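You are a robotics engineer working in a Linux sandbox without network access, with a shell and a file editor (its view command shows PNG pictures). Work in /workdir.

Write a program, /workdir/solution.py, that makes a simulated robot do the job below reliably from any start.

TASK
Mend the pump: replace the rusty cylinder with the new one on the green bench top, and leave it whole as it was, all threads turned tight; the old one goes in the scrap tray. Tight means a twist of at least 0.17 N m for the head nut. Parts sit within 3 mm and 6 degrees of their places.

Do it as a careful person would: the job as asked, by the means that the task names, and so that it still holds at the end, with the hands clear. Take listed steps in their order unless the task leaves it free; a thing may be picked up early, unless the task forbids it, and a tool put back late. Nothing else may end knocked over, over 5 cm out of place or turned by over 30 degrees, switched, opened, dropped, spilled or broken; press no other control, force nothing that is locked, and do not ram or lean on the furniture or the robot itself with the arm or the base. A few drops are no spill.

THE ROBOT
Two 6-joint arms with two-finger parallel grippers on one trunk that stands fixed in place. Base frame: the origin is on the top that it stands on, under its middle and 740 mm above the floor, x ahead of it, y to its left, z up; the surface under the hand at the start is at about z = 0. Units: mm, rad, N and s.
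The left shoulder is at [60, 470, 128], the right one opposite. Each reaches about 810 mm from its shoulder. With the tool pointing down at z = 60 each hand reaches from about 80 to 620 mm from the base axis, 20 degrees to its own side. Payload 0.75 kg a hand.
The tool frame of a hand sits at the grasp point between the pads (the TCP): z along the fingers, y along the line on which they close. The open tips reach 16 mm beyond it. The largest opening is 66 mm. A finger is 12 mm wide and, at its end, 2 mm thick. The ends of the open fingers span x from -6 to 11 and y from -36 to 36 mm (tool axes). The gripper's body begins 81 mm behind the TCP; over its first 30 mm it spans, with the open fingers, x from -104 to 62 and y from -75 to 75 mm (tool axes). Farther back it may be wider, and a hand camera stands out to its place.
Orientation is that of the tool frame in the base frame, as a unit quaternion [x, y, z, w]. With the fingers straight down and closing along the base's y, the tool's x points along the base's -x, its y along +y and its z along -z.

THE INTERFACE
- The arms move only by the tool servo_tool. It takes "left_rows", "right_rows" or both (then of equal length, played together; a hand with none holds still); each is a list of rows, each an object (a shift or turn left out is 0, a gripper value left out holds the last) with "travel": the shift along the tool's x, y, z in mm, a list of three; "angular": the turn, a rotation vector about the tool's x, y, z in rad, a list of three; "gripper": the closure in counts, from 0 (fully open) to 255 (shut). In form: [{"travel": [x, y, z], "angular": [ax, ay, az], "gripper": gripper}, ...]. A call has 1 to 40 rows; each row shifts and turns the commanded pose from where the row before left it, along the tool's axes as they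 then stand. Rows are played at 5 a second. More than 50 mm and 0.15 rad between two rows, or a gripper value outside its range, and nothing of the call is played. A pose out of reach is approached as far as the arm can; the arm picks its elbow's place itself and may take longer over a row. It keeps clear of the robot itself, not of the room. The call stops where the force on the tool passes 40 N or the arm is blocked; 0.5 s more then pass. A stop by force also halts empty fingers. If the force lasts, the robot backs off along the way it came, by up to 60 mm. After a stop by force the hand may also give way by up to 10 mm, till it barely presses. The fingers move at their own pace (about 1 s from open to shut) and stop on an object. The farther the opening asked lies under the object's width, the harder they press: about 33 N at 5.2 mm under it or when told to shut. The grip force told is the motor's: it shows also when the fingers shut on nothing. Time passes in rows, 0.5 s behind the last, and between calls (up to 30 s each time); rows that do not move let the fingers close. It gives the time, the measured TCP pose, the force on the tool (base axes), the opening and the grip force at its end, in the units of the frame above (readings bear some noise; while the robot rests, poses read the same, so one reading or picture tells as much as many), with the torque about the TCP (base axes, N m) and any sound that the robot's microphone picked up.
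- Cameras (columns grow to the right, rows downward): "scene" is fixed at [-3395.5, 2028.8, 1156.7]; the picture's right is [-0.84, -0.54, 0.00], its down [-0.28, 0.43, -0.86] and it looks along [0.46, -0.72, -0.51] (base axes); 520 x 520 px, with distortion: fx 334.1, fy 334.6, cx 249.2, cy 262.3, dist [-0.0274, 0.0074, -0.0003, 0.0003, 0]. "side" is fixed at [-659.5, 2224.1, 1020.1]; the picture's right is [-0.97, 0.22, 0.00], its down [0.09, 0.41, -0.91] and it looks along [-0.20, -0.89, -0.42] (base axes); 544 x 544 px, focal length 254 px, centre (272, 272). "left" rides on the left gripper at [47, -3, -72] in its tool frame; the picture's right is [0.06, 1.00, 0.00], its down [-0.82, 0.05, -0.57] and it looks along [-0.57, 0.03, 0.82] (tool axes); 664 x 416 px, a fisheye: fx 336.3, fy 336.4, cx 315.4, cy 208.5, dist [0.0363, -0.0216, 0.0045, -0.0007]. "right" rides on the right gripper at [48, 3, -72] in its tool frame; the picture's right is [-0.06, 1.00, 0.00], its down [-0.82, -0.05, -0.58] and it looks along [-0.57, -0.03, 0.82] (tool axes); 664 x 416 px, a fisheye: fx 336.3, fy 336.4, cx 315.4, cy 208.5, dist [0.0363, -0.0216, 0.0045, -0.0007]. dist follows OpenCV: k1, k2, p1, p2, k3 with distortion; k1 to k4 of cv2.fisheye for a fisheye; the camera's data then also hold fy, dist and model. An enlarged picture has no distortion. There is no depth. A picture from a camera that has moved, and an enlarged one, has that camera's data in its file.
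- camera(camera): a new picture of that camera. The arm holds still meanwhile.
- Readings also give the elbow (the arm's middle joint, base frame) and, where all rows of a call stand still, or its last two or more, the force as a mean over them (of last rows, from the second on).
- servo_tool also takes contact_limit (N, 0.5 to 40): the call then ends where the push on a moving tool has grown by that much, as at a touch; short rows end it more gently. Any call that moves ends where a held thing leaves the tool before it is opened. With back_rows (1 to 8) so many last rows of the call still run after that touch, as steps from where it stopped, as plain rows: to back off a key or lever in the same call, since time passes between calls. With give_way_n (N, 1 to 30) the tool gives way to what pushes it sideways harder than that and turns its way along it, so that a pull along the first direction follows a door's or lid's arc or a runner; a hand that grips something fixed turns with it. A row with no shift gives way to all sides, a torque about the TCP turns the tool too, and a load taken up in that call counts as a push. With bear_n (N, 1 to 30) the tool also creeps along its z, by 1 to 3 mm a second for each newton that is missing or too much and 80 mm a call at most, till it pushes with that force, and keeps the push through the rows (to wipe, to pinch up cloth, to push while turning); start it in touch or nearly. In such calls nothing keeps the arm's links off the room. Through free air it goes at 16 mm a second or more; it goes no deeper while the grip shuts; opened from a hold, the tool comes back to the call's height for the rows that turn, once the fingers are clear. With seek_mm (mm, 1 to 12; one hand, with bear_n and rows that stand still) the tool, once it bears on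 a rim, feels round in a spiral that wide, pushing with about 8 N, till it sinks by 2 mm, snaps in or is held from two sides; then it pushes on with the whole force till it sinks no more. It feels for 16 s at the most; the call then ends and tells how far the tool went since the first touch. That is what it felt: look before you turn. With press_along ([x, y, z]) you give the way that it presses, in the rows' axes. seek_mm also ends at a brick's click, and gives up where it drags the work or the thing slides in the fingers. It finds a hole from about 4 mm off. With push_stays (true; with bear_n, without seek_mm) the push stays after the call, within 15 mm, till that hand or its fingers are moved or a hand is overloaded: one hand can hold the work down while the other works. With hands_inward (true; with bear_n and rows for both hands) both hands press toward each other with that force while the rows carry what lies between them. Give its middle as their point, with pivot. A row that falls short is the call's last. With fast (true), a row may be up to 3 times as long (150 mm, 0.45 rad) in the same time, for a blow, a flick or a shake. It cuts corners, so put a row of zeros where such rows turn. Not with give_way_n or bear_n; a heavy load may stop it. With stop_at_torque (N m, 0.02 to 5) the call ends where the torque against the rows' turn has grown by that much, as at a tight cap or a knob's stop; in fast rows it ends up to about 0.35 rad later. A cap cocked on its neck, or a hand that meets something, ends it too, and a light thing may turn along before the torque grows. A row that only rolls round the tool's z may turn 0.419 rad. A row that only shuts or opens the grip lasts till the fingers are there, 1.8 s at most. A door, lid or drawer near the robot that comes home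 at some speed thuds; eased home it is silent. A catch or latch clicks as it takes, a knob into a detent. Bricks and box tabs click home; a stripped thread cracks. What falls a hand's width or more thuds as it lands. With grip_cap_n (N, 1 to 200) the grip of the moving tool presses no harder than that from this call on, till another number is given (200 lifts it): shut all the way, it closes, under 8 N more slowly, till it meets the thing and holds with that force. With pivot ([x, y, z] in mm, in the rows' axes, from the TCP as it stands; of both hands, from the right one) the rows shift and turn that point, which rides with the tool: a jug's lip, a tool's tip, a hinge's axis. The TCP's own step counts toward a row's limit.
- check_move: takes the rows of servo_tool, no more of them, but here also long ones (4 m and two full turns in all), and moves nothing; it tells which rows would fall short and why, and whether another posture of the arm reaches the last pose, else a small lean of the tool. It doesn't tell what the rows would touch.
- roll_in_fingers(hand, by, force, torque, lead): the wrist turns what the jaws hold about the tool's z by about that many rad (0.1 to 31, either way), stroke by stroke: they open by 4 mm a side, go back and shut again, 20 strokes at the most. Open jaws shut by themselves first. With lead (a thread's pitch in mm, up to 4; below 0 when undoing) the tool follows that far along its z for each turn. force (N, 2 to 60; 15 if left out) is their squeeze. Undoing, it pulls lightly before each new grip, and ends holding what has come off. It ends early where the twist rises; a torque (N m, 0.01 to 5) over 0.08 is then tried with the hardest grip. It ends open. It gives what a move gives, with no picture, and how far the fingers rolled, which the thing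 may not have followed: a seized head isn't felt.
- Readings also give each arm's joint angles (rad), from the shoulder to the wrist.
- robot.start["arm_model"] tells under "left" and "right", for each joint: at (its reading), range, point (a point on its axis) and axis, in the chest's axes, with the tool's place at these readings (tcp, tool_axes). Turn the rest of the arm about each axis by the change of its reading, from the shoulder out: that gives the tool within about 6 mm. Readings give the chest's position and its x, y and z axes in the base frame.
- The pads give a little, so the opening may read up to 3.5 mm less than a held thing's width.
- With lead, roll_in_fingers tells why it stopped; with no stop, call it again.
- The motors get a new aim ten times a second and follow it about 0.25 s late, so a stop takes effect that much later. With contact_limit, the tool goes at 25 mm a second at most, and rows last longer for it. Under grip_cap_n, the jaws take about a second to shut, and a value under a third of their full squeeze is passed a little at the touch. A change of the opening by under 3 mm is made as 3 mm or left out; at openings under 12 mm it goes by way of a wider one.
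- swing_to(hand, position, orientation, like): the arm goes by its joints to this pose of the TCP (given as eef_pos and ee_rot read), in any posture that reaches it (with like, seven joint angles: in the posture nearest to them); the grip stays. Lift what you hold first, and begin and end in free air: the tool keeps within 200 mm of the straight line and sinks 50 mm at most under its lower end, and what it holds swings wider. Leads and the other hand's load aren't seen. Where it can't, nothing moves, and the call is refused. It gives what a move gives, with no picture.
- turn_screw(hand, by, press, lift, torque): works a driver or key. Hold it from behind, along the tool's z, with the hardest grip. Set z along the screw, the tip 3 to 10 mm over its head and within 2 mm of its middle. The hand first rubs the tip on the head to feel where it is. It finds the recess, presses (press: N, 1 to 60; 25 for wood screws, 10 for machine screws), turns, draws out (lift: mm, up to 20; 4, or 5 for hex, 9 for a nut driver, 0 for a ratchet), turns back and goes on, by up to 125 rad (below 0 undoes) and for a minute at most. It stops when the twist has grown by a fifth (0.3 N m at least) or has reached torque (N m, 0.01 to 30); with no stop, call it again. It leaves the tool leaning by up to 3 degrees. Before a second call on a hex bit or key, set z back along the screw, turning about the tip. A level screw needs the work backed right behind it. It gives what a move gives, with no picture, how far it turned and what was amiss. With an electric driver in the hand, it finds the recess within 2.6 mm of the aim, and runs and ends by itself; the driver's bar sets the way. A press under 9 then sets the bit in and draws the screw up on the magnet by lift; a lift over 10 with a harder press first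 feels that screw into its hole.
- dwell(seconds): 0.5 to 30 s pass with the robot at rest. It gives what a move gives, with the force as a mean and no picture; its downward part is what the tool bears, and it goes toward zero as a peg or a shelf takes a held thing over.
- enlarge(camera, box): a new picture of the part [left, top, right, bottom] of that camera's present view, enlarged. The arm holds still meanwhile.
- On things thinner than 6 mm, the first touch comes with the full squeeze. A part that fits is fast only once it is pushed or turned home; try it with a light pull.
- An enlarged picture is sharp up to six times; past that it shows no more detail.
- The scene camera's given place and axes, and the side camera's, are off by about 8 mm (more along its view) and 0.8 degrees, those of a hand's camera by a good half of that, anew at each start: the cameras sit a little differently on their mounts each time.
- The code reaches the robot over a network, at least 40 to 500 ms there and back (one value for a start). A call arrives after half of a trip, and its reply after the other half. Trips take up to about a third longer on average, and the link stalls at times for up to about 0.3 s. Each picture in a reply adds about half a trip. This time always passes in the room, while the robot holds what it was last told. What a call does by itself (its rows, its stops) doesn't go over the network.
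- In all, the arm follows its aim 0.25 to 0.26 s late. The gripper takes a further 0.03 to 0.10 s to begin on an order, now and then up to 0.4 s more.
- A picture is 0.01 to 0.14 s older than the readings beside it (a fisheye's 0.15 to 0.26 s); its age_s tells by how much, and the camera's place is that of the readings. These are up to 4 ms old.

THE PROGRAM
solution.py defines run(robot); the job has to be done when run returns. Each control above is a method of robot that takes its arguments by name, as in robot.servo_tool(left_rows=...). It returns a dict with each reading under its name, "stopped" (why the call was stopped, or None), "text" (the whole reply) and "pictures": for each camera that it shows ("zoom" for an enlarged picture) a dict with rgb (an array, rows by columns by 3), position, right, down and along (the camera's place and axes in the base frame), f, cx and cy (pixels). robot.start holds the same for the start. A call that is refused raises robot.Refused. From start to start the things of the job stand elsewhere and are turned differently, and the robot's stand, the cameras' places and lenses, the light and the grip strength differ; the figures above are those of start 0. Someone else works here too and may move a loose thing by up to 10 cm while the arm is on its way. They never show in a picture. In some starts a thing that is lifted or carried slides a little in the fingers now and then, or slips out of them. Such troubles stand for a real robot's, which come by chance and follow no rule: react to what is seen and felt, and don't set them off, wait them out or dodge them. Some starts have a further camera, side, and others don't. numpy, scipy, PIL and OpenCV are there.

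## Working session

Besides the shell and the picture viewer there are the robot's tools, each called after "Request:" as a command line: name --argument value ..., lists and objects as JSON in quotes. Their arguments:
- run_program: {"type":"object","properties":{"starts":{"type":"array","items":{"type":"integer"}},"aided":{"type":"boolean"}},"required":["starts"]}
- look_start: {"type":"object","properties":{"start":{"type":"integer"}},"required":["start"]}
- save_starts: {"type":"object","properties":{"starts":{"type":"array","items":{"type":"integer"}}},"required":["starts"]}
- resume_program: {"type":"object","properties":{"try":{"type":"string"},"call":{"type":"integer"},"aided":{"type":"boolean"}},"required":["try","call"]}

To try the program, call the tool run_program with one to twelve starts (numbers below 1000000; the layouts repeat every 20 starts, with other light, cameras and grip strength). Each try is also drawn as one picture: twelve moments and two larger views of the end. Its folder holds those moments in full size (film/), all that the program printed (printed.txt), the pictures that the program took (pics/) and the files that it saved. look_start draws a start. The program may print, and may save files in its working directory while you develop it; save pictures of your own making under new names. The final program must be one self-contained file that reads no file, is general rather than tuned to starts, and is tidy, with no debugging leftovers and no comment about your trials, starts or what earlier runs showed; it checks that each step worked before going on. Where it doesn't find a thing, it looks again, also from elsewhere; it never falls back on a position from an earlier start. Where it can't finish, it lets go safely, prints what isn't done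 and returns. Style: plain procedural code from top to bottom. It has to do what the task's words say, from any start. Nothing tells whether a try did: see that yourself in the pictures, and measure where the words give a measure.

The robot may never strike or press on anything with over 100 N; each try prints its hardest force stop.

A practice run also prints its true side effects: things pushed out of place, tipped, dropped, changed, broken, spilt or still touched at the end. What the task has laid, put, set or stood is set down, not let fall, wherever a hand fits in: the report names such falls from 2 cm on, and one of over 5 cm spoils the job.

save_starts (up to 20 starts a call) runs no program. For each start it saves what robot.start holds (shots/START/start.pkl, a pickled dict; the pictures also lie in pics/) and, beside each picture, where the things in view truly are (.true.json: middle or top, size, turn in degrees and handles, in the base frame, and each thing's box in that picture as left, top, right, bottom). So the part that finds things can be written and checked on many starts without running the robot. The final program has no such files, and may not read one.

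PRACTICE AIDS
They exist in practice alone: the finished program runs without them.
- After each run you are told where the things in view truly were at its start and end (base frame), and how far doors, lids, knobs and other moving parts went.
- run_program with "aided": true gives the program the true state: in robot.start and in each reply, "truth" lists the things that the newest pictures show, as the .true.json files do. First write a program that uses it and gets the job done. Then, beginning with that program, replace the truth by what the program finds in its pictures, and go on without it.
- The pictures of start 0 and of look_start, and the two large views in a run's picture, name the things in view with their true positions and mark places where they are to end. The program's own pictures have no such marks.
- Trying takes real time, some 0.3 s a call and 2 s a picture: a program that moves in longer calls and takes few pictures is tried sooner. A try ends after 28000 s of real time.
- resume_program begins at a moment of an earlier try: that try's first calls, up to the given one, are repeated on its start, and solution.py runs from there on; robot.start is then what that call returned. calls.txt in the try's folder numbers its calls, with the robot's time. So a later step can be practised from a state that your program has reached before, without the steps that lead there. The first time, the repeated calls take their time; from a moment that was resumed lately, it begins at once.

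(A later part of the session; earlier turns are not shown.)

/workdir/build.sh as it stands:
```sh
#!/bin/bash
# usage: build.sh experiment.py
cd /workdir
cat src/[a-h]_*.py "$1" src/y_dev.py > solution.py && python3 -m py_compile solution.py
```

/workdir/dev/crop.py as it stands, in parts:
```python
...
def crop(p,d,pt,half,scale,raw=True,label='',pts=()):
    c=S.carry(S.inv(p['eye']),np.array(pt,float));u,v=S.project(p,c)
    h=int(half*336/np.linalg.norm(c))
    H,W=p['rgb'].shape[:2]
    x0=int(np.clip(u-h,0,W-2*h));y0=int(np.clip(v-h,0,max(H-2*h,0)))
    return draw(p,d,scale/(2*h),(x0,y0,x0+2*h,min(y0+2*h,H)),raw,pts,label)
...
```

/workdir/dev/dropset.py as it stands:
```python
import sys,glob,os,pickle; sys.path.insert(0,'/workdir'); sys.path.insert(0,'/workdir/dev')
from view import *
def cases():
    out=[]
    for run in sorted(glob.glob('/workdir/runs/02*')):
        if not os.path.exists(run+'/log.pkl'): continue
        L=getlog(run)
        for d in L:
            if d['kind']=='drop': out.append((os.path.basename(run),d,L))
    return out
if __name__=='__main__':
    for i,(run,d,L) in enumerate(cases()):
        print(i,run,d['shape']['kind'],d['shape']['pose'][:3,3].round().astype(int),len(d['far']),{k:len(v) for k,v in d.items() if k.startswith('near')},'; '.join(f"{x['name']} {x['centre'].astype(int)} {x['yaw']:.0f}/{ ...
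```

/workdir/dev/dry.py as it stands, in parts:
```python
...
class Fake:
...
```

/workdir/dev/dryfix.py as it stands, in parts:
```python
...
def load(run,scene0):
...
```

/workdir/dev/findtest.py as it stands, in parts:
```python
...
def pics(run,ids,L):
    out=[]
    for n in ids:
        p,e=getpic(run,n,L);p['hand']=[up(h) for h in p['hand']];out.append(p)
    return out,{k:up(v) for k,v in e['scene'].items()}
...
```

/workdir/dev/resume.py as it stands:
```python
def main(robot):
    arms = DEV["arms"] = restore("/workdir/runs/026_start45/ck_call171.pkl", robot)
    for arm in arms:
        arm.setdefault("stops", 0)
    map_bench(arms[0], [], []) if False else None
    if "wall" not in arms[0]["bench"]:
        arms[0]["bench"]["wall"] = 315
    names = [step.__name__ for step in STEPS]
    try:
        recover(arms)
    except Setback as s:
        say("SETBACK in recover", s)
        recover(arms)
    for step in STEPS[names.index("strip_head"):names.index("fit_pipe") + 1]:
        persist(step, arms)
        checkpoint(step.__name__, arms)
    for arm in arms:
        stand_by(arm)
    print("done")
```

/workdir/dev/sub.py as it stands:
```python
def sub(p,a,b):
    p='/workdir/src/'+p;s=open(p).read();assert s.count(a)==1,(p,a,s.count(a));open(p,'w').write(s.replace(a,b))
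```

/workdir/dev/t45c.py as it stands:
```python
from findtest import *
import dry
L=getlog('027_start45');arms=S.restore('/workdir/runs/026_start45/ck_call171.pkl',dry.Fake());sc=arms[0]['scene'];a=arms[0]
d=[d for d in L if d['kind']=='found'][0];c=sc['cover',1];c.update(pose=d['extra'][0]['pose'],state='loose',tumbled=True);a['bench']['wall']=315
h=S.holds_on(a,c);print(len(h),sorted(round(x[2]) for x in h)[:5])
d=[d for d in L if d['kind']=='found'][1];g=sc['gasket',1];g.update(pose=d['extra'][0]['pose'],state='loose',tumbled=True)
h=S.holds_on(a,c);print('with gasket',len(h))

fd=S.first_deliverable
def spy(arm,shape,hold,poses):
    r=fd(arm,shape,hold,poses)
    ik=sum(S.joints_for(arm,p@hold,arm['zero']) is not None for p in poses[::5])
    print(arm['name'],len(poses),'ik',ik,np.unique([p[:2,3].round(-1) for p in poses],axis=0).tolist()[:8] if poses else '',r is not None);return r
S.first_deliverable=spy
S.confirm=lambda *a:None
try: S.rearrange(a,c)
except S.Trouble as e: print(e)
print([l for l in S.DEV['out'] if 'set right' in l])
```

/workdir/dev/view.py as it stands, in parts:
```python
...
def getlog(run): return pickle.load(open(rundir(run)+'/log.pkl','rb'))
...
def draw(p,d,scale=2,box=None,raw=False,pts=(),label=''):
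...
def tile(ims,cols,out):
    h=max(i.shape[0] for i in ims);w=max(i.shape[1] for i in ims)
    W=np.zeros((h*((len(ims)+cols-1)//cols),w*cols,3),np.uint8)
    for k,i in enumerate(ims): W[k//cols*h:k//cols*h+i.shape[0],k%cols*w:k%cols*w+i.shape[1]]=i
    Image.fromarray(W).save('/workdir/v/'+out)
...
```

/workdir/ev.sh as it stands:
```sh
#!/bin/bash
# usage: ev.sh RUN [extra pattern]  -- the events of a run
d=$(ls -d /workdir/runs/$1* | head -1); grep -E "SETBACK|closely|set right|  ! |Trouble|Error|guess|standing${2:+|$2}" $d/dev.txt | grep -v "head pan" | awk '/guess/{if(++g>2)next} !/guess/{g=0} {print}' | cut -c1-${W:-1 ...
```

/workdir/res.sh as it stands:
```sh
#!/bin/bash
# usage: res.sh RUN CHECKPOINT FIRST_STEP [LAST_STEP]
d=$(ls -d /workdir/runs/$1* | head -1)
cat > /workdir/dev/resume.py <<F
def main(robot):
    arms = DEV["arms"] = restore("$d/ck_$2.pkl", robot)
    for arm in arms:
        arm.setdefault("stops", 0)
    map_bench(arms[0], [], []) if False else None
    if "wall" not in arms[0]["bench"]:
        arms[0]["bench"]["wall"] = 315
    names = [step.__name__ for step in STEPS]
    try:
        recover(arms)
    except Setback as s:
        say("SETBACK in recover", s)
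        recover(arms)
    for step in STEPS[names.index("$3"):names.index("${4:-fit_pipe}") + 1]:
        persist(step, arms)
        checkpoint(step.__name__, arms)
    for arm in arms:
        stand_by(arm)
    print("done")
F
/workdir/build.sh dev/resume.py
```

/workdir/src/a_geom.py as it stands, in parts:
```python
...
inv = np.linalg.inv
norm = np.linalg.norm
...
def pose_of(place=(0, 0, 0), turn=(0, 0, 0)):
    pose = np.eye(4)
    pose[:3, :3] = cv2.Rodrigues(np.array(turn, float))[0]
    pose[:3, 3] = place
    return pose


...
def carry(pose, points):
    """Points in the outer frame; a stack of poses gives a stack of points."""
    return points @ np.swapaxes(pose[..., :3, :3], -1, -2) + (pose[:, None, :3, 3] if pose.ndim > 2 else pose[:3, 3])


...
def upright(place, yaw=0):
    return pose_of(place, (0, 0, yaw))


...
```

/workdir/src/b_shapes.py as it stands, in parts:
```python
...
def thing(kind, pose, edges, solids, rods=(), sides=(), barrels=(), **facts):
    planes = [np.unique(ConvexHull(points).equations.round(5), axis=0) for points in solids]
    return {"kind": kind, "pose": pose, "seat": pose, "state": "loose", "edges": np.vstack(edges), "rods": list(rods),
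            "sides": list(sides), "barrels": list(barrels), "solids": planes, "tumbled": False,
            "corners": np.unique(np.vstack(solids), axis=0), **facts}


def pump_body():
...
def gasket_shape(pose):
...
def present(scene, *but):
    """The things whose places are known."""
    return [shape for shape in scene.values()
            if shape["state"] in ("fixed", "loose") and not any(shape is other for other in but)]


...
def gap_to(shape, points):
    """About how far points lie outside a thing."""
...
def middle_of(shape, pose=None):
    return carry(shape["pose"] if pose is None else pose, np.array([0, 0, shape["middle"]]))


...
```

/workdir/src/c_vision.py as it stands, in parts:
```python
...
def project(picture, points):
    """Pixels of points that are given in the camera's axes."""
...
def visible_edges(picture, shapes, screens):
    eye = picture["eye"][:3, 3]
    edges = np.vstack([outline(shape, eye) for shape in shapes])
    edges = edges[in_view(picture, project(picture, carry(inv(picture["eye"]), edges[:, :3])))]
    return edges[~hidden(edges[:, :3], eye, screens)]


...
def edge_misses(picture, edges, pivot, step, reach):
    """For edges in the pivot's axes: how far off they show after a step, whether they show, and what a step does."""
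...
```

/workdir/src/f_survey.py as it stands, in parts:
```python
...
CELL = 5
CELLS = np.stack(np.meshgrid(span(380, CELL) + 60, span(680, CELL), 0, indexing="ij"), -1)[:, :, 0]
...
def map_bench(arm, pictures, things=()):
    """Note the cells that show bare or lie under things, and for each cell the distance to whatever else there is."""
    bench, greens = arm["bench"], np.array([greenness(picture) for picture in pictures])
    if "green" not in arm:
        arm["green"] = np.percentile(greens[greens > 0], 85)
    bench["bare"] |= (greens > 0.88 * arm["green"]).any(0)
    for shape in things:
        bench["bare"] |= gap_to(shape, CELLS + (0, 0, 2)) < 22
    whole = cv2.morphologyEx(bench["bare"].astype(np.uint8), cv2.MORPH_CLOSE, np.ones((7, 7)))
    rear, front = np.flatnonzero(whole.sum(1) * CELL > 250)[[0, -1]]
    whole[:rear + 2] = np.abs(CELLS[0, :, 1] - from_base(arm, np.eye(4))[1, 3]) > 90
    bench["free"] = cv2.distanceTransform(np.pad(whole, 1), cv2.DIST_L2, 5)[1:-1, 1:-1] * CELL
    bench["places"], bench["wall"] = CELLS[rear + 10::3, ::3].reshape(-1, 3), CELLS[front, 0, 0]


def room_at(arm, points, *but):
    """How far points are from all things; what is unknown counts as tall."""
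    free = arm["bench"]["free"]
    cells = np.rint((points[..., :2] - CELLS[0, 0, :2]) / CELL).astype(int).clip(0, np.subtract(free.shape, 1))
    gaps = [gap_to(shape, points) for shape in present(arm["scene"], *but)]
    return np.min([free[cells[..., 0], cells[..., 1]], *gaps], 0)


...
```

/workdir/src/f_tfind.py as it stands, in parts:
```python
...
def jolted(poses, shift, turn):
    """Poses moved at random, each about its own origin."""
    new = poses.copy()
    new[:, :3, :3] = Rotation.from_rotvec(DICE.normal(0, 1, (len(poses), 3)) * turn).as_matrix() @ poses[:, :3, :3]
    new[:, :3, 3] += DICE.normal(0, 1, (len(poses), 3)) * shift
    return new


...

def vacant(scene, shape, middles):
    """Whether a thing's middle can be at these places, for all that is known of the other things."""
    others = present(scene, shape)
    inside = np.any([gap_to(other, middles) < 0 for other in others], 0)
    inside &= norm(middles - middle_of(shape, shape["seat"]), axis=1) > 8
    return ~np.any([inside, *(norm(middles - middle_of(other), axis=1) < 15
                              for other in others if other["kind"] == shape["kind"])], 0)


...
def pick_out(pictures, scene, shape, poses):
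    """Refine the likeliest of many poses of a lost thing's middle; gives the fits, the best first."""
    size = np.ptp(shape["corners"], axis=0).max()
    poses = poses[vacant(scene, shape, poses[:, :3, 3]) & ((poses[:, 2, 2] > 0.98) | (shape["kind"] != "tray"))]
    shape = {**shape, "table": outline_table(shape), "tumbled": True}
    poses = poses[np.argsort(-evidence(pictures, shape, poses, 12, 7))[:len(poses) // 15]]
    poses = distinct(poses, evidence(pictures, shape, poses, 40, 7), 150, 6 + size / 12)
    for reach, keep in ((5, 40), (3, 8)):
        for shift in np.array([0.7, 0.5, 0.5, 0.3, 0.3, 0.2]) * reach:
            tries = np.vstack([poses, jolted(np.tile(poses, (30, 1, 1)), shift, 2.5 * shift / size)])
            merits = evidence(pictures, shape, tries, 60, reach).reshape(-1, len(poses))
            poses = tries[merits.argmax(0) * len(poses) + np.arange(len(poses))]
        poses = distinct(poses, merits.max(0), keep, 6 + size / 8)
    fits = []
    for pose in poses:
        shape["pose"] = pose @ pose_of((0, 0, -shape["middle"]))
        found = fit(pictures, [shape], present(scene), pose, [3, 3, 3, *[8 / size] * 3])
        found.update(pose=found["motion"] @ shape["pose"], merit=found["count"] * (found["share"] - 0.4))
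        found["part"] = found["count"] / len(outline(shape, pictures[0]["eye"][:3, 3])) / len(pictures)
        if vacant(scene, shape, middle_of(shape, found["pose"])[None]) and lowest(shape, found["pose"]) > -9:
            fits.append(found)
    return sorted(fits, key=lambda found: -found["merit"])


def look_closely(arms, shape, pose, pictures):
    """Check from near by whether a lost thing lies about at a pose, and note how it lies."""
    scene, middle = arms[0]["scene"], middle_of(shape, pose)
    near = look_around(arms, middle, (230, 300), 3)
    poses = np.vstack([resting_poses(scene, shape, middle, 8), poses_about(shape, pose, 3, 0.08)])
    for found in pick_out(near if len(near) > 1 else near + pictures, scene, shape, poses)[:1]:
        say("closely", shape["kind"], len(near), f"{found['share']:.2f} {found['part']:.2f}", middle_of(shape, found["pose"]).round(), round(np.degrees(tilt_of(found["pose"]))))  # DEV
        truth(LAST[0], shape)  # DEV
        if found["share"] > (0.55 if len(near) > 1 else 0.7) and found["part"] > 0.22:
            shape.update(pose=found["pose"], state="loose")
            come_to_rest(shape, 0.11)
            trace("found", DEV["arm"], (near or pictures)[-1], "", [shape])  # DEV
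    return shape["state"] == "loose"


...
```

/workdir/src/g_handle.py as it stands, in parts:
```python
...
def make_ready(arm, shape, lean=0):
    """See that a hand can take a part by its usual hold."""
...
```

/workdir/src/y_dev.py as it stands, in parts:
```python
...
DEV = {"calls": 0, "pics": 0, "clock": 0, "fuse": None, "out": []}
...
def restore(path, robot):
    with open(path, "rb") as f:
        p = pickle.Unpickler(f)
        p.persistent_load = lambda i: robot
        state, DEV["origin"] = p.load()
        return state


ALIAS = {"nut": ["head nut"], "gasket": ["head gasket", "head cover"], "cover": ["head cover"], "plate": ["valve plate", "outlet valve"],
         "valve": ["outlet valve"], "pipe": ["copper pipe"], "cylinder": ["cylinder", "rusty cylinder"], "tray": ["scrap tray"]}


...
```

```bash
cd /workdir/dev && export OMP_NUM_THREADS=1 && cat >> t45c.py <<'E'
print(c['pose'][:3,3].round(),c['tumbled'])
S.DEV['out'].clear();t=time.time()
S.first_deliverable=fd
try: S.make_ready(a,c)
except S.Trouble as e: print(e)
print(time.time()-t,*[l for l in S.DEV['out'] if 'set right' in l],sep='\n')
E
time python3 t45c.py | grep -v "^right.*False" | cut -c1-250
```

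```text
48 [4, 4, 5, 5, 5]
with gasket 41
right 248 ik 50 [[-170.0, -300.0], [-170.0, -290.0], [-170.0, -280.0], [-170.0, -260.0], [-170.0, -240.0], [-170.0, -230.0], [-170.0, -220.0], [-170.0, -200.0]] True
['[0 p0] set right cover right width 55.5 pick -44.0 set -15.0 tilt 42.0 to 0.0 [-155. -215.   -4.] fails 0.0']
[-155. -215.   -4.] False
49.311365604400635
[0 p0] set right cover right width 55.5 pick -30.0 set -30.0 tilt 0.0 to 0.0 [220. 115.  -4.] fails 14.0
real	1m53.208s
user	1m52.518s
sys	0m0.130s
```

Request:
resume_program --try "026_start45" --call 171 --aided true

```text
start 45: the program ran to its end; ended at 1428 s after 394 calls; force stops 0; side effects: none; picture: runs/028_start45/film.png
truly, at the start (base frame, mm): cylinder middle [91.0, -277.0, 25.0], turned 2.0 degrees; valve plate middle [125.0, 125.0, 154.0], turned -90.0 degrees; head gasket middle [125.0, 125.0, 160.0], turned -90.0 degrees; head cover middle [125.0, 125.0, 176.0], turned -90.0 degrees; cylinder middle [125.0, -65.0, 125.0], turned -90.0 degrees; valve plate middle [125.0, -65.0, 154.0], turned -90.0 degrees; head gasket middle [125.0, -65.0, 160.0], turned -90.0 degrees; head cover middle [125.0, -65.0, 175.0], turned -90.0 degrees; copper pipe middle [125.0, 30.0, 203.0], turned -90.0 degrees; head nut middle [164.0, 125.0, 194.0], turned -90.0 degrees; head nut middle [164.0, -65.0, 194.0], turned -90.0 degrees; rusty cylinder middle [125.0, 125.0, 125.0], turned -90.0 degrees; pump scrap top [273.0, 291.0, 4.0], turned -56.0 degrees; leaflet middle [316.0, -221.0, 133.0], turned -86.0 degrees; scrap tray middle [273.0, 291.0, 13.0], turned -56.0 degrees
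truly, at the end (base frame, mm): cylinder middle [126.0, 125.0, 125.0], turned 51.0 degrees; valve plate middle [126.0, 125.0, 154.0], turned -90.0 degrees; outlet valve middle [126.0, 125.0, 161.0], turned -90.0 degrees; head gasket middle [236.0, 119.0, 2.0], turned 160.0 degrees; head cover middle [-35.0, -185.0, 14.0], turned -59.0 degrees; cylinder middle [125.0, -65.0, 125.0], turned -90.0 degrees; valve plate middle [125.0, -65.0, 154.0], turned -90.0 degrees; head gasket middle [125.0, -65.0, 160.0], turned -90.0 degrees; head cover middle [125.0, -65.0, 175.0], turned -90.0 degrees; copper pipe middle [125.0, -66.0, 189.0], turned 180.0 degrees; head nut middle [-45.0, 204.0, 10.0], turned 64.0 degrees; head nut middle [86.0, -65.0, 194.0], turned -90.0 degrees; head nut middle [164.0, -65.0, 194.0], turned -90.0 degrees; leaflet middle [316.0, -221.0, 133.0], turned -86.0 degrees; scrap tray middle [273.0, 291.0, 13.0], turned -56.0 degrees
Setback: the plate is not gripped.
EXC Trouble('the gasket lies where no hand gets at it')
```

```bash
cd /workdir && W=150 ./ev.sh 028_start45 | head -40; ./res.sh 026_start46 call355 build_head
```

```text
[13 p4]   guess cover 4 0.73 0.39 [ 37.  79. 185.] 42
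[22 p7] closely cover 3 0.77 0.50 [ 37.  79. 184.] 42
[34 p11]   guess gasket 4 0.47 0.08 [ 41.  89. 170.] 17
[34 p11]   guess gasket 4 0.43 0.08 [ 40. 112. 175.] 166
[51 p11] set right cover right width 55.5 pick -44.0 set -15.0 tilt 42.0 to 0.0 [-160. -215.   -4.] fails 0.0
[83 p20]   guess gasket 4 0.57 0.30 [ 23.  77. 166.] 53
[92 p23] closely gasket 3 0.52 0.26 [ 22.  77. 165.] 54
[92 p23]   guess gasket 4 0.57 0.24 [ 59.  93. 140.] 54
[101 p26] closely gasket 3 0.43 0.27 [ 59.  93. 140.] 54
[101 p26]   guess gasket 4 0.51 0.17 [ -44. -113.  206.] 13
[111 p29] closely gasket 3 0.43 0.16 [ -41. -107.  187.] 112
[111 p29]   guess gasket 4 0.51 0.15 [ 46. -87. 211.] 12
[111 p29]   guess gasket 4 0.56 0.09 [  36. -108.  208.] 170
[134 p36] closely gasket 3 0.54 0.25 [  41. -129.  196.] 91
[134 p36]   guess gasket 4 0.57 0.11 [  61. -112.  211.] 179
[143 p39] closely gasket 3 0.65 0.13 [ 41. -82. 191.] 54
[143 p39]   guess gasket 4 0.50 0.11 [  58. -101.  207.] 4
[143 p39]   guess gasket 4 0.47 0.12 [ 24.  76. 169.] 50
[178 p50] closely gasket 3 0.41 0.14 [ -23. -129.  165.] 49
[178 p50]   guess gasket 4 0.55 0.18 [-46. -89. 213.] 13
[187 p53] closely gasket 3 0.51 0.11 [-47. -88. 187.] 64
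[187 p53]   guess gasket 4 0.54 0.14 [  4. -93. 214.] 168
[196 p56] closely gasket 3 0.78 0.10 [  -0. -103.  140.] 135
[196 p56]   guess gasket 4 0.59 0.06 [  -5. -110.  208.] 174
[196 p56]   guess gasket 4 0.48 0.14 [ -41. -110.  208.] 8
[225 p65] closely gasket 2 0.64 0.32 [ 148. -371.   30.] 150
[238 p67] SETBACK strip_head the plate is not gripped
[253 p71]   guess plate 4 0.67 0.42 [ -0.  95. 155.] 0
[262 p74] closely plate 3 0.92 0.60 [ -0.  95. 155.] 0
[274 p78]   guess valve 4 0.91 0.65 [  0.  95. 161.] 1
[283 p81] closely valve 3 0.82 0.57 [  0.  95. 162.] 0
    raise Trouble(f"the {shape['kind']} lies where no hand gets at it")
<run_path>.Trouble: the gasket lies where no hand gets at it
```

Request:
resume_program --try "026_start46" --call 355 --aided true

```text
start 46: the program ran to its end; ended at 985 s after 59 calls; force stops 5, the hardest at 40 N; side effects: none; picture: runs/029_start46/film.png
truly, at the start (base frame, mm): cylinder middle [211.0, -227.0, 25.0], turned 131.0 degrees; head gasket middle [175.0, 125.0, 160.0], turned -90.0 degrees; head cover middle [175.0, 125.0, 176.0], turned -90.0 degrees; cylinder middle [175.0, -65.0, 125.0], turned -90.0 degrees; valve plate middle [175.0, -65.0, 154.0], turned -90.0 degrees; head gasket middle [175.0, -65.0, 160.0], turned -90.0 degrees; head cover middle [175.0, -65.0, 175.0], turned -90.0 degrees; copper pipe middle [175.0, 30.0, 203.0], turned -90.0 degrees; head nut middle [136.0, 125.0, 194.0], turned -90.0 degrees; head nut middle [214.0, 125.0, 194.0], turned -90.0 degrees; head nut middle [136.0, -65.0, 194.0], turned -90.0 degrees; head nut middle [214.0, -65.0, 194.0], turned -90.0 degrees; rusty cylinder middle [175.0, 125.0, 125.0], turned -90.0 degrees;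 pump scrap top [355.0, 140.0, 4.0], turned 113.0 degrees; leaflet middle [370.0, -303.0, 133.0], turned -92.0 degrees; scrap tray middle [355.0, 140.0, 13.0], turned 113.0 degrees
truly, at the end (base frame, mm): cylinder middle [175.0, 126.0, 125.0], turned 137.0 degrees; valve plate middle [391.0, 544.0, 4.0], turned -118.0 degrees; head cover middle [325.0, 421.0, 14.0], turned -13.0 degrees; cylinder middle [175.0, -65.0, 125.0], turned -90.0 degrees; valve plate middle [175.0, -65.0, 154.0], turned -90.0 degrees; head gasket middle [175.0, -65.0, 160.0], turned -90.0 degrees; head cover middle [175.0, -65.0, 175.0], turned -90.0 degrees; copper pipe middle [174.0, -65.0, 189.0], turned -180.0 degrees; head nut middle [6.0, 206.0, 10.0], turned 63.0 degrees; head nut middle [307.0, 324.0, 12.0], turned 126.0 degrees; head nut middle [136.0, -65.0, 194.0], turned -90.0 degrees; rusty cylinder middle [355.0, 139.0, 29.0], turned -90.0 degrees; pump scrap top [355.0, 140.0, 4.0], turned 113.0 degrees; chip shield middle [200.0, 740.0, 29.0], turned 0.0 degrees; leaflet middle [370.0, -303.0, 133.0], turned -92.0 degrees; collet block middle [200.0, 790.0, 9.0], turned -90.0 degrees
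Setback: stopped in row 6 (left hand): the force on the tool passed its limit at 40 N (the readings are from after the stop); the commanded pose is now the measured one.
Setback: stopped in row 5 (left hand): the force on the tool passed its limit at 40 N (the readings are from after the stop); the commanded pose is now the measured one.
Setback: stopped in row 5 (left hand): the force on the tool passed its limit at 40 N (the readings are from after the stop); the commanded pose is now the measured one.
Setback: stopped in row 5 (left hand): the force on the tool passed its limit at 40 N (the readings are from after the stop); the commanded pose is now the measured one.
EXC Trouble('the left arm is stopped again and again')
```

```bash
cd /workdir && W=150 ./ev.sh 029_start46 | head -40
```

```text
[15 p4]   guess plate 4 0.68 0.46 [215. 514.   4.] 0
[24 p7] closely plate 3 0.90 0.58 [216. 513.   4.] 0
[29 p8]   ! servo_tool stopped in row 6 (left hand): the force on the tool passed its limit at 40 N (the readings are from after the stop); the comman
[29 p8] SETBACK build_head stopped in row 6 (left hand): the force on the tool passed its limit at 40 N (the readings are from after the stop); the co
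[36 p9]   ! servo_tool stopped in row 5 (left hand): the force on the tool passed its limit at 40 N (the readings are from after the stop); the comman
[36 p9] SETBACK build_head stopped in row 5 (left hand): the force on the tool passed its limit at 40 N (the readings are from after the stop); the co
[43 p10]   ! servo_tool stopped in row 5 (left hand): the force on the tool passed its limit at 40 N (the readings are from after the stop); the comma
[43 p10] SETBACK build_head stopped in row 5 (left hand): the force on the tool passed its limit at 40 N (the readings are from after the stop); the c
[50 p11]   ! servo_tool stopped in row 5 (left hand): the force on the tool passed its limit at 40 N (the readings are from after the stop); the comma
[50 p11] SETBACK build_head stopped in row 5 (left hand): the force on the tool passed its limit at 40 N (the readings are from after the stop); the c
[59 p13]   ! servo_tool stopped in row 6 (left hand): the force on the tool passed its limit at 40 N (the readings are from after the stop); the comma
    raise Setback(stop) if arm["stops"] < 5 else Trouble(f"the {arm['name']} arm is stopped again and again")
<run_path>.Trouble: the left arm is stopped again and again
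```

```bash
cd /workdir && export OMP_NUM_THREADS=1 && cut -c1-150 runs/029_start46/dev.txt | grep -v "^  " | sed -n 8,16p; python3 - <<'E'
import pickle,numpy as np
L=pickle.load(open('runs/029_start46/log.pkl','rb'))
for d in L:
    if d['kind']=='call' and d['call'] in (27,29,34,36) and d['name']=='servo_tool':
        r=d['reply'];print(d['call'],r['left_eef_pos'],r['left_ee_rot'],r['left_ft_force'],r['left_ft_torque'],r['left_joint angles'],len(d['args'].get('left_rows',[])))
E
python3 dev/view.py 029_start46 a.png 2 1 8; python3 dev/view.py 028_start45 b.png 3 2 raw box=220,80,440,300 21-23;  python3 dev/view.py 028_start45 c.png 3 2 raw box=220,80,440,300 64-65; python3 -c "
from PIL import Image
a,b,c=[Image.open(f'v/{x}.png') for x in 'abc'];W=Image.new('RGB',(1544,880));W.paste(b,(0,0));W.paste(c,(0,440));W.paste(a.crop((0,0,664,416)),(880,440));W.save('v/a.png')"
```

```text
[24 p7] closely plate 3 0.90 0.58 [216. 513.   4.] 0
[24 p7]    truth valve plate [216 514   4] -118/0
[24 p7]    found left 
[28 p8]    locate left 0.00 0 [0. 0. 0.] [0. 0. 0.]
[28 p8]    spot left 0.97 105 plate [ 0.4 -0.1  0. ] [-0.  -0.1 -0. ] at [216.3 513.3   0. ]
[29 p8]   ! servo_tool stopped in row 6 (left hand): the force on the tool passed its limit at 40 N (the readings are from after the stop); the comman
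[29 p8] SETBACK build_head stopped in row 6 (left hand): the force on the tool passed its limit at 40 N (the readings are from after the stop); the co
[29 p8] CHECKPOINT call29
[35 p9]    locate left 0.00 0 [0. 0. 0.] [0. 0. 0.]
27 [390.4, 541.0, 96.8] [0.244, 0.97, -0.007, -0.006] [-1.0, -0.1, 0.4] [-0.01, 0.13, -0.05] [-0.215, 0.037, 0.0, 1.977, 0.007, 1.145, -0.712] 17
29 [393.6, 545.2, 69.4] [0.249, 0.968, 0.006, 0.003] [0.3, -0.8, -2.1] [0.02, -0.22, -0.02] [-0.218, 0.075, 0.0, 2.033, -0.009, 1.023, -0.717] 7
34 [390.7, 541.1, 97.9] [0.243, 0.97, -0.004, -0.005] [-9.3, -0.9, -1.3] [-0.11, -0.77, -0.02] [-0.215, 0.033, 0.0, 1.977, 0.003, 1.143, -0.707] 17
36 [393.6, 544.3, 82.2] [0.252, 0.968, -0.001, 0.004] [-0.5, -0.5, -3.4] [0.0, -0.26, 0.04] [-0.222, 0.056, 0.0, 2.009, 0.005, 1.07, -0.737] 7
```

View /workdir/v/a.png

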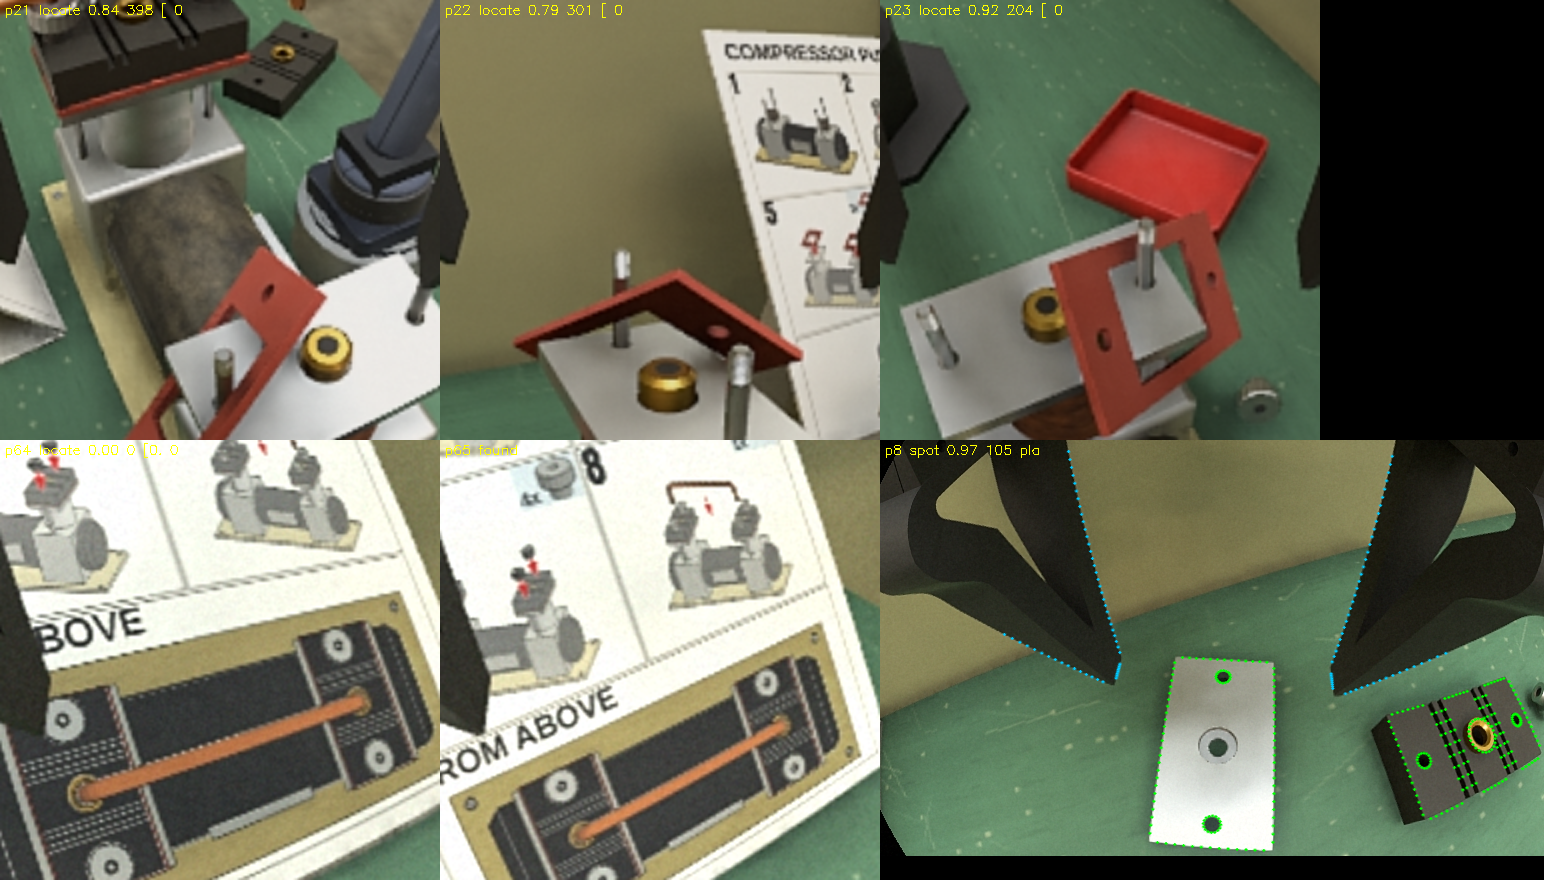

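```bash
cd /workdir/dev && export OMP_NUM_THREADS=1 && cat > t45d.py <<'E'
from findtest import *
import dry
run='028_start45';L=getlog(run);arms=S.restore('/workdir/runs/026_start45/ck_call171.pkl',dry.Fake());a=arms[0]
P,sc=pics(run,[21,22,23],L);shape=S.gasket_shape(S.upright((0,95,158)));shape['state']='lost'
print([(x['centre'],x['yaw'],x['tilt']) for d in L if d.get('pic')==23 for x in d['truth'] if x['name']=='head gasket'][:1])
f=S.pick_out(P,sc,shape,S.jolted(np.tile(S.pose_of((22,77,165)),(60000,1,1)),4,1))
print([(round(x['share'],2),round(x['part'],2),S.middle_of(shape,x['pose']).round()) for x in f[:3]])
shape.update(pose=f[0]['pose'],tumbled=True);ims=[]
for p in P:
    e=S.visible_edges(p,[shape],[*sc.values(),shape,*p['hand']]);c=S.project(p,S.carry(S.inv(p['eye']),S.middle_of(shape))).astype(int)
    m,ok,_=S.edge_misses(p,e,np.eye(4),np.zeros(6),2);g=ok&(abs(m)<.8)
    ims.append(draw(p,None,3,(max(c[0]-75,0),max(c[1]-75,0),c[0]+75,c[1]+75),pts=[(e[g,:3],(0,255,0)),(e[~g&ok,:3],(255,255,0)),(e[~ok,:3],(0,0,255))]))
tile(ims,3,'a.png')
fr=a['bench']['free'];print([fr[int((x-S.CELLS[0,0,0])/5),int((y-S.CELLS[0,0,1])/5)] for x,y in((148,-371),(130,-371),(296,-188))])
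E
python3 t45d.py
```

```text
[([166.0, 115.0, 152.0], -96.0, 54)]
[(np.float64(0.41), np.float64(0.13), array([ 16.,  89., 159.])), (np.float64(0.37), np.float64(0.2), array([ 35.,  81., 158.])), (np.float64(0.3), np.float64(0.14), array([ 24.,  75., 169.]))]
[np.float32(0.0), np.float32(0.0), np.float32(10.0)]
```

View /workdir/v/a.png

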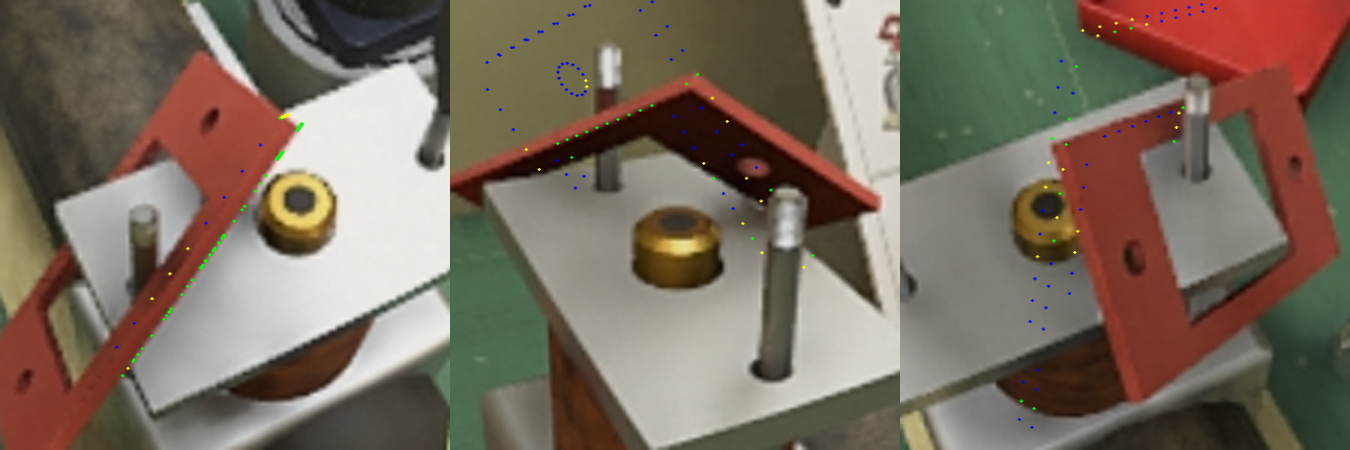

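```bash
cd /workdir/dev && export OMP_NUM_THREADS=1 && python3 - <<'E'
from sub import sub
sub('b_shapes.py','''            "corners": np.unique(np.vstack(solids), axis=0), **facts}''','''            "corners": np.unique(np.vstack(solids), axis=0), "core": solids[0].mean(0), **facts}''')
sub('f_tfind.py','''def vacant(scene, shape, middles):
    """Whether a thing's middle can be at these places, for all that is known of the other things."""
    others = present(scene, shape)
    inside = np.any([gap_to(other, middles) < 0 for other in others], 0)
    inside &= norm(middles - middle_of(shape, shape["seat"]), axis=1) > 8
    return ~np.any([inside, *(norm(middles - middle_of(other), axis=1) < 15
                              for other in others if other["kind"] == shape["kind"])], 0)
''','''def vacant(scene, shape, poses):
    """Whether a thing's middle can have these poses, for all that is known of the other things."""
    cores, taken = carry(poses, shape["core"][None] - (0, 0, shape["middle"]))[:, 0], []
    for other in present(scene, shape):
        taken.append(gap_to(other, cores) < -1.5)
        if other["kind"] == shape["kind"]:
            taken.append(norm(poses[:, :3, 3] - middle_of(other), axis=1) < 15)
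    return ~np.any(taken, 0)
''')
sub('f_tfind.py','''vacant(scene, shape, poses[:, :3, 3]) &''','''vacant(scene, shape, poses) &''')
sub('f_tfind.py','''        if vacant(scene, shape, middle_of(shape, found["pose"])[None]) and lowest''','''        if vacant(scene, shape, (found["motion"] @ pose)[None]) and lowest''')
sub('f_tfind.py','''        if found["share"] > (0.55 if len(near) > 1 else 0.7) and found["part"] > 0.22:''',
'''        likely = len(near) > 1 and free_at(arms[0], middle_of(shape, found["pose"])) > 0
        if found["share"] > (0.55 if likely else 0.7) and found["part"] > 0.22:''')
sub('f_survey.py','''def room_at(arm, points, *but):
    """How far points are from all things; what is unknown counts as tall."""
    free = arm["bench"]["free"]
    cells = np.rint((points[..., :2] - CELLS[0, 0, :2]) / CELL).astype(int).clip(0, np.subtract(free.shape, 1))
    gaps = [gap_to(shape, points) for shape in present(arm["scene"], *but)]
    return np.min([free[cells[..., 0], cells[..., 1]], *gaps], 0)
''','''def free_at(arm, points):
    """How far points are from what is unknown, which counts as tall."""
    free = arm["bench"]["free"]
    cells = np.rint((points[..., :2] - CELLS[0, 0, :2]) / CELL).astype(int).clip(0, np.subtract(free.shape, 1))
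    return free[cells[..., 0], cells[..., 1]]


def room_at(arm, points, *but):
    """How far points are from all things; each collision makes an arm keep farther from what is unknown."""
    gaps = [gap_to(shape, points) for shape in present(arm["scene"], *but)]
    return np.min([free_at(arm, points) - 8 * arm["stops"], *gaps], 0)
''')
sub('f_survey.py','''    whole[:rear + 2] = np''','''    whole[front - 2:] = False
    whole[:rear + 2] = np''')
s=open('../src/y_dev.py').read()
s=s.replace('''        state, DEV["origin"] = p.load()
''','''        state, DEV["origin"] = p.load()
        for arm in state:
            arm.setdefault("stops", 0)
            arm["bench"].setdefault("wall", 315)
            for v in arm["scene"].values():
                v.setdefault("core", pump_body()["core"] if v["kind"] == "body" else globals()[v["kind"] + "_shape"](np.eye(4))["core"])
''')
open('../src/y_dev.py','w').write(s)
E
cd .. && python3 - <<'E'
s=open('res.sh').read()
a=s.index('    for arm in arms:\n        arm.setdefault');b=s.index('    names =')
open('res.sh','w').write(s[:a]+s[b:])
E
./res.sh 026_start45 call171 strip_head && cd dev && sed -i 's/S.jolted(np.tile(S.pose_of((22,77,165)),(60000,1,1)),4,1)/S.poses_about(shape,shape["seat"],(30,25,15),0.4,100000)/' t45d.py && python3 t45d.py
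```

```text
[([166.0, 115.0, 152.0], -96.0, 54)]
[(np.float64(0.88), np.float64(0.45), array([ 41.,  85., 153.])), (np.float64(0.34), np.float64(0.19), array([ 89.,  95., 144.])), (np.float64(0.34), np.float64(0.21), array([ 19., 108., 181.]))]
[np.float32(0.0), np.float32(0.0), np.float32(10.0)]
```

Request:
resume_program --try "026_start45" --call 171 --aided true

```text
start 45: the program ran to its end; ended at 829 s after 101 calls; force stops 0; side effects: none; picture: runs/030_start45/film.png
truly, at the start (base frame, mm): cylinder middle [91.0, -277.0, 25.0], turned 2.0 degrees; valve plate middle [125.0, 125.0, 154.0], turned -90.0 degrees; head gasket middle [125.0, 125.0, 160.0], turned -90.0 degrees; head cover middle [125.0, 125.0, 176.0], turned -90.0 degrees; cylinder middle [125.0, -65.0, 125.0], turned -90.0 degrees; valve plate middle [125.0, -65.0, 154.0], turned -90.0 degrees; head gasket middle [125.0, -65.0, 160.0], turned -90.0 degrees; head cover middle [125.0, -65.0, 175.0], turned -90.0 degrees; copper pipe middle [125.0, 30.0, 203.0], turned -90.0 degrees; head nut middle [164.0, 125.0, 194.0], turned -90.0 degrees; head nut middle [164.0, -65.0, 194.0], turned -90.0 degrees; rusty cylinder middle [125.0, 125.0, 125.0], turned -90.0 degrees; pump scrap top [273.0, 291.0, 4.0], turned -56.0 degrees; leaflet middle [316.0, -221.0, 133.0], turned -86.0 degrees; scrap tray middle [273.0, 291.0, 13.0], turned -56.0 degrees
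truly, at the end (base frame, mm): cylinder middle [91.0, -277.0, 25.0], turned 2.0 degrees; valve plate middle [125.0, 125.0, 154.0], turned -90.0 degrees; outlet valve middle [125.0, 125.0, 161.0], turned -90.0 degrees; head gasket middle [166.0, 115.0, 152.0], turned -96.0 degrees; head cover middle [-35.0, -183.0, 14.0], turned -60.0 degrees; cylinder middle [125.0, -65.0, 125.0], turned -90.0 degrees; valve plate middle [125.0, -65.0, 154.0], turned -90.0 degrees; head gasket middle [125.0, -65.0, 160.0], turned -90.0 degrees; head cover middle [125.0, -65.0, 175.0], turned -90.0 degrees; copper pipe middle [125.0, -66.0, 189.0], turned 180.0 degrees; head nut middle [-45.0, 204.0, 10.0], turned 64.0 degrees; head nut middle [232.0, 108.0, 11.0], turned 167.0 degrees; head nut middle [86.0, -65.0, 194.0], turned -90.0 degrees; head nut middle [164.0, -65.0, 194.0], turned -90.0 degrees; rusty cylinder middle [125.0, 125.0, 125.0], turned -90.0 degrees; leaflet middle [316.0, -221.0, 133.0], turned -86.0 degrees
EXC Trouble('the cover lies where no hand gets at it')
```

```bash
cd /workdir && W=150 ./ev.sh 030_start45 | head -40; ./res.sh 026_start46 call355 build_head
```

```text
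[13 p4]   guess cover 4 0.72 0.39 [ 38.  78. 185.] 42
[22 p7] closely cover 3 0.75 0.48 [ 37.  79. 184.] 43
[34 p11]   guess gasket 4 0.55 0.19 [ 43.  94. 150.] 60
[43 p14] closely gasket 3 0.74 0.23 [ 43.  81. 159.] 147
[57 p14] set right cover right width 55.5 pick -44.0 set -15.0 tilt 43.0 to 0.0 [-160. -215.   -4.] fails 0.0
    raise Trouble(f"the {shape['kind']} lies where no hand gets at it")
<run_path>.Trouble: the cover lies where no hand gets at it
```

Request:
resume_program --try "026_start46" --call 355 --aided true

```text
start 46: the program ran to its end; ended at 1222 s after 175 calls; force stops 0; side effects: none; picture: runs/031_start46/film.png
truly, at the start (base frame, mm): cylinder middle [211.0, -227.0, 25.0], turned 131.0 degrees; head gasket middle [175.0, 125.0, 160.0], turned -90.0 degrees; head cover middle [175.0, 125.0, 176.0], turned -90.0 degrees; cylinder middle [175.0, -65.0, 125.0], turned -90.0 degrees; valve plate middle [175.0, -65.0, 154.0], turned -90.0 degrees; head gasket middle [175.0, -65.0, 160.0], turned -90.0 degrees; head cover middle [175.0, -65.0, 175.0], turned -90.0 degrees; copper pipe middle [175.0, 30.0, 203.0], turned -90.0 degrees; head nut middle [136.0, 125.0, 194.0], turned -90.0 degrees; head nut middle [214.0, 125.0, 194.0], turned -90.0 degrees; head nut middle [136.0, -65.0, 194.0], turned -90.0 degrees; head nut middle [214.0, -65.0, 194.0], turned -90.0 degrees; rusty cylinder middle [175.0, 125.0, 125.0], turned -90.0 degrees; pump scrap top [355.0, 140.0, 4.0], turned 113.0 degrees; leaflet middle [370.0, -303.0, 133.0], turned -92.0 degrees; scrap tray middle [355.0, 140.0, 13.0], turned 113.0 degrees
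truly, at the end (base frame, mm): cylinder middle [175.0, 126.0, 125.0], turned 137.0 degrees; valve plate middle [175.0, 126.0, 154.0], turned -90.0 degrees; outlet valve middle [175.0, 125.0, 161.0], turned 101.0 degrees; head gasket middle [256.0, 136.0, 7.0], turned -179.0 degrees; head cover middle [325.0, 421.0, 14.0], turned -13.0 degrees; cylinder middle [175.0, -65.0, 125.0], turned -90.0 degrees; valve plate middle [175.0, -65.0, 154.0], turned -90.0 degrees; head gasket middle [175.0, -65.0, 160.0], turned -90.0 degrees; head cover middle [175.0, -65.0, 175.0], turned -90.0 degrees; copper pipe middle [174.0, -65.0, 189.0], turned -180.0 degrees; head nut middle [6.0, 206.0, 10.0], turned 63.0 degrees; head nut middle [307.0, 324.0, 12.0], turned 126.0 degrees; head nut middle [136.0, -65.0, 194.0], turned -90.0 degrees; head nut middle [214.0, -65.0, 194.0], turned -90.0 degrees; rusty cylinder middle [355.0, 139.0, 29.0], turned -90.0 degrees; pump scrap top [355.0, 140.0, 4.0], turned 113.0 degrees
Setback: the valve is not where it was.
EXC Trouble('the gasket lies where no hand gets at it')
```

```bash
cd /workdir && W=150 ./ev.sh 031_start46 | head -40
```

```text
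[15 p4]   guess plate 4 0.73 0.42 [216. 514.   3.] 179
[24 p7] closely plate 3 0.69 0.43 [216. 513.   4.] 1
[27 p7] set right plate left width 55.5 pick -15.0 set -15.0 tilt 0.0 to 0.0 [ 80. 565.   0.] fails 0.0
[83 p19] set right valve left width 17.5 pick -54.0 set -45.0 tilt 176.0 to 82.0 [175. 229.   8.] fails 0.0
[108 p24] set right valve left width 17.5 pick -17.0 set -52.0 tilt 84.0 to 15.0 [200. 238.  -2.] fails 0.0
[127 p29] SETBACK build_head the valve is not where it was
[140 p33]   guess valve 4 0.77 0.68 [200. 238.   8.] 0
[149 p36] closely valve 3 0.95 0.82 [200. 237.   7.] 0
    raise Trouble(f"the {shape['kind']} lies where no hand gets at it")
<run_path>.Trouble: the gasket lies where no hand gets at it
```

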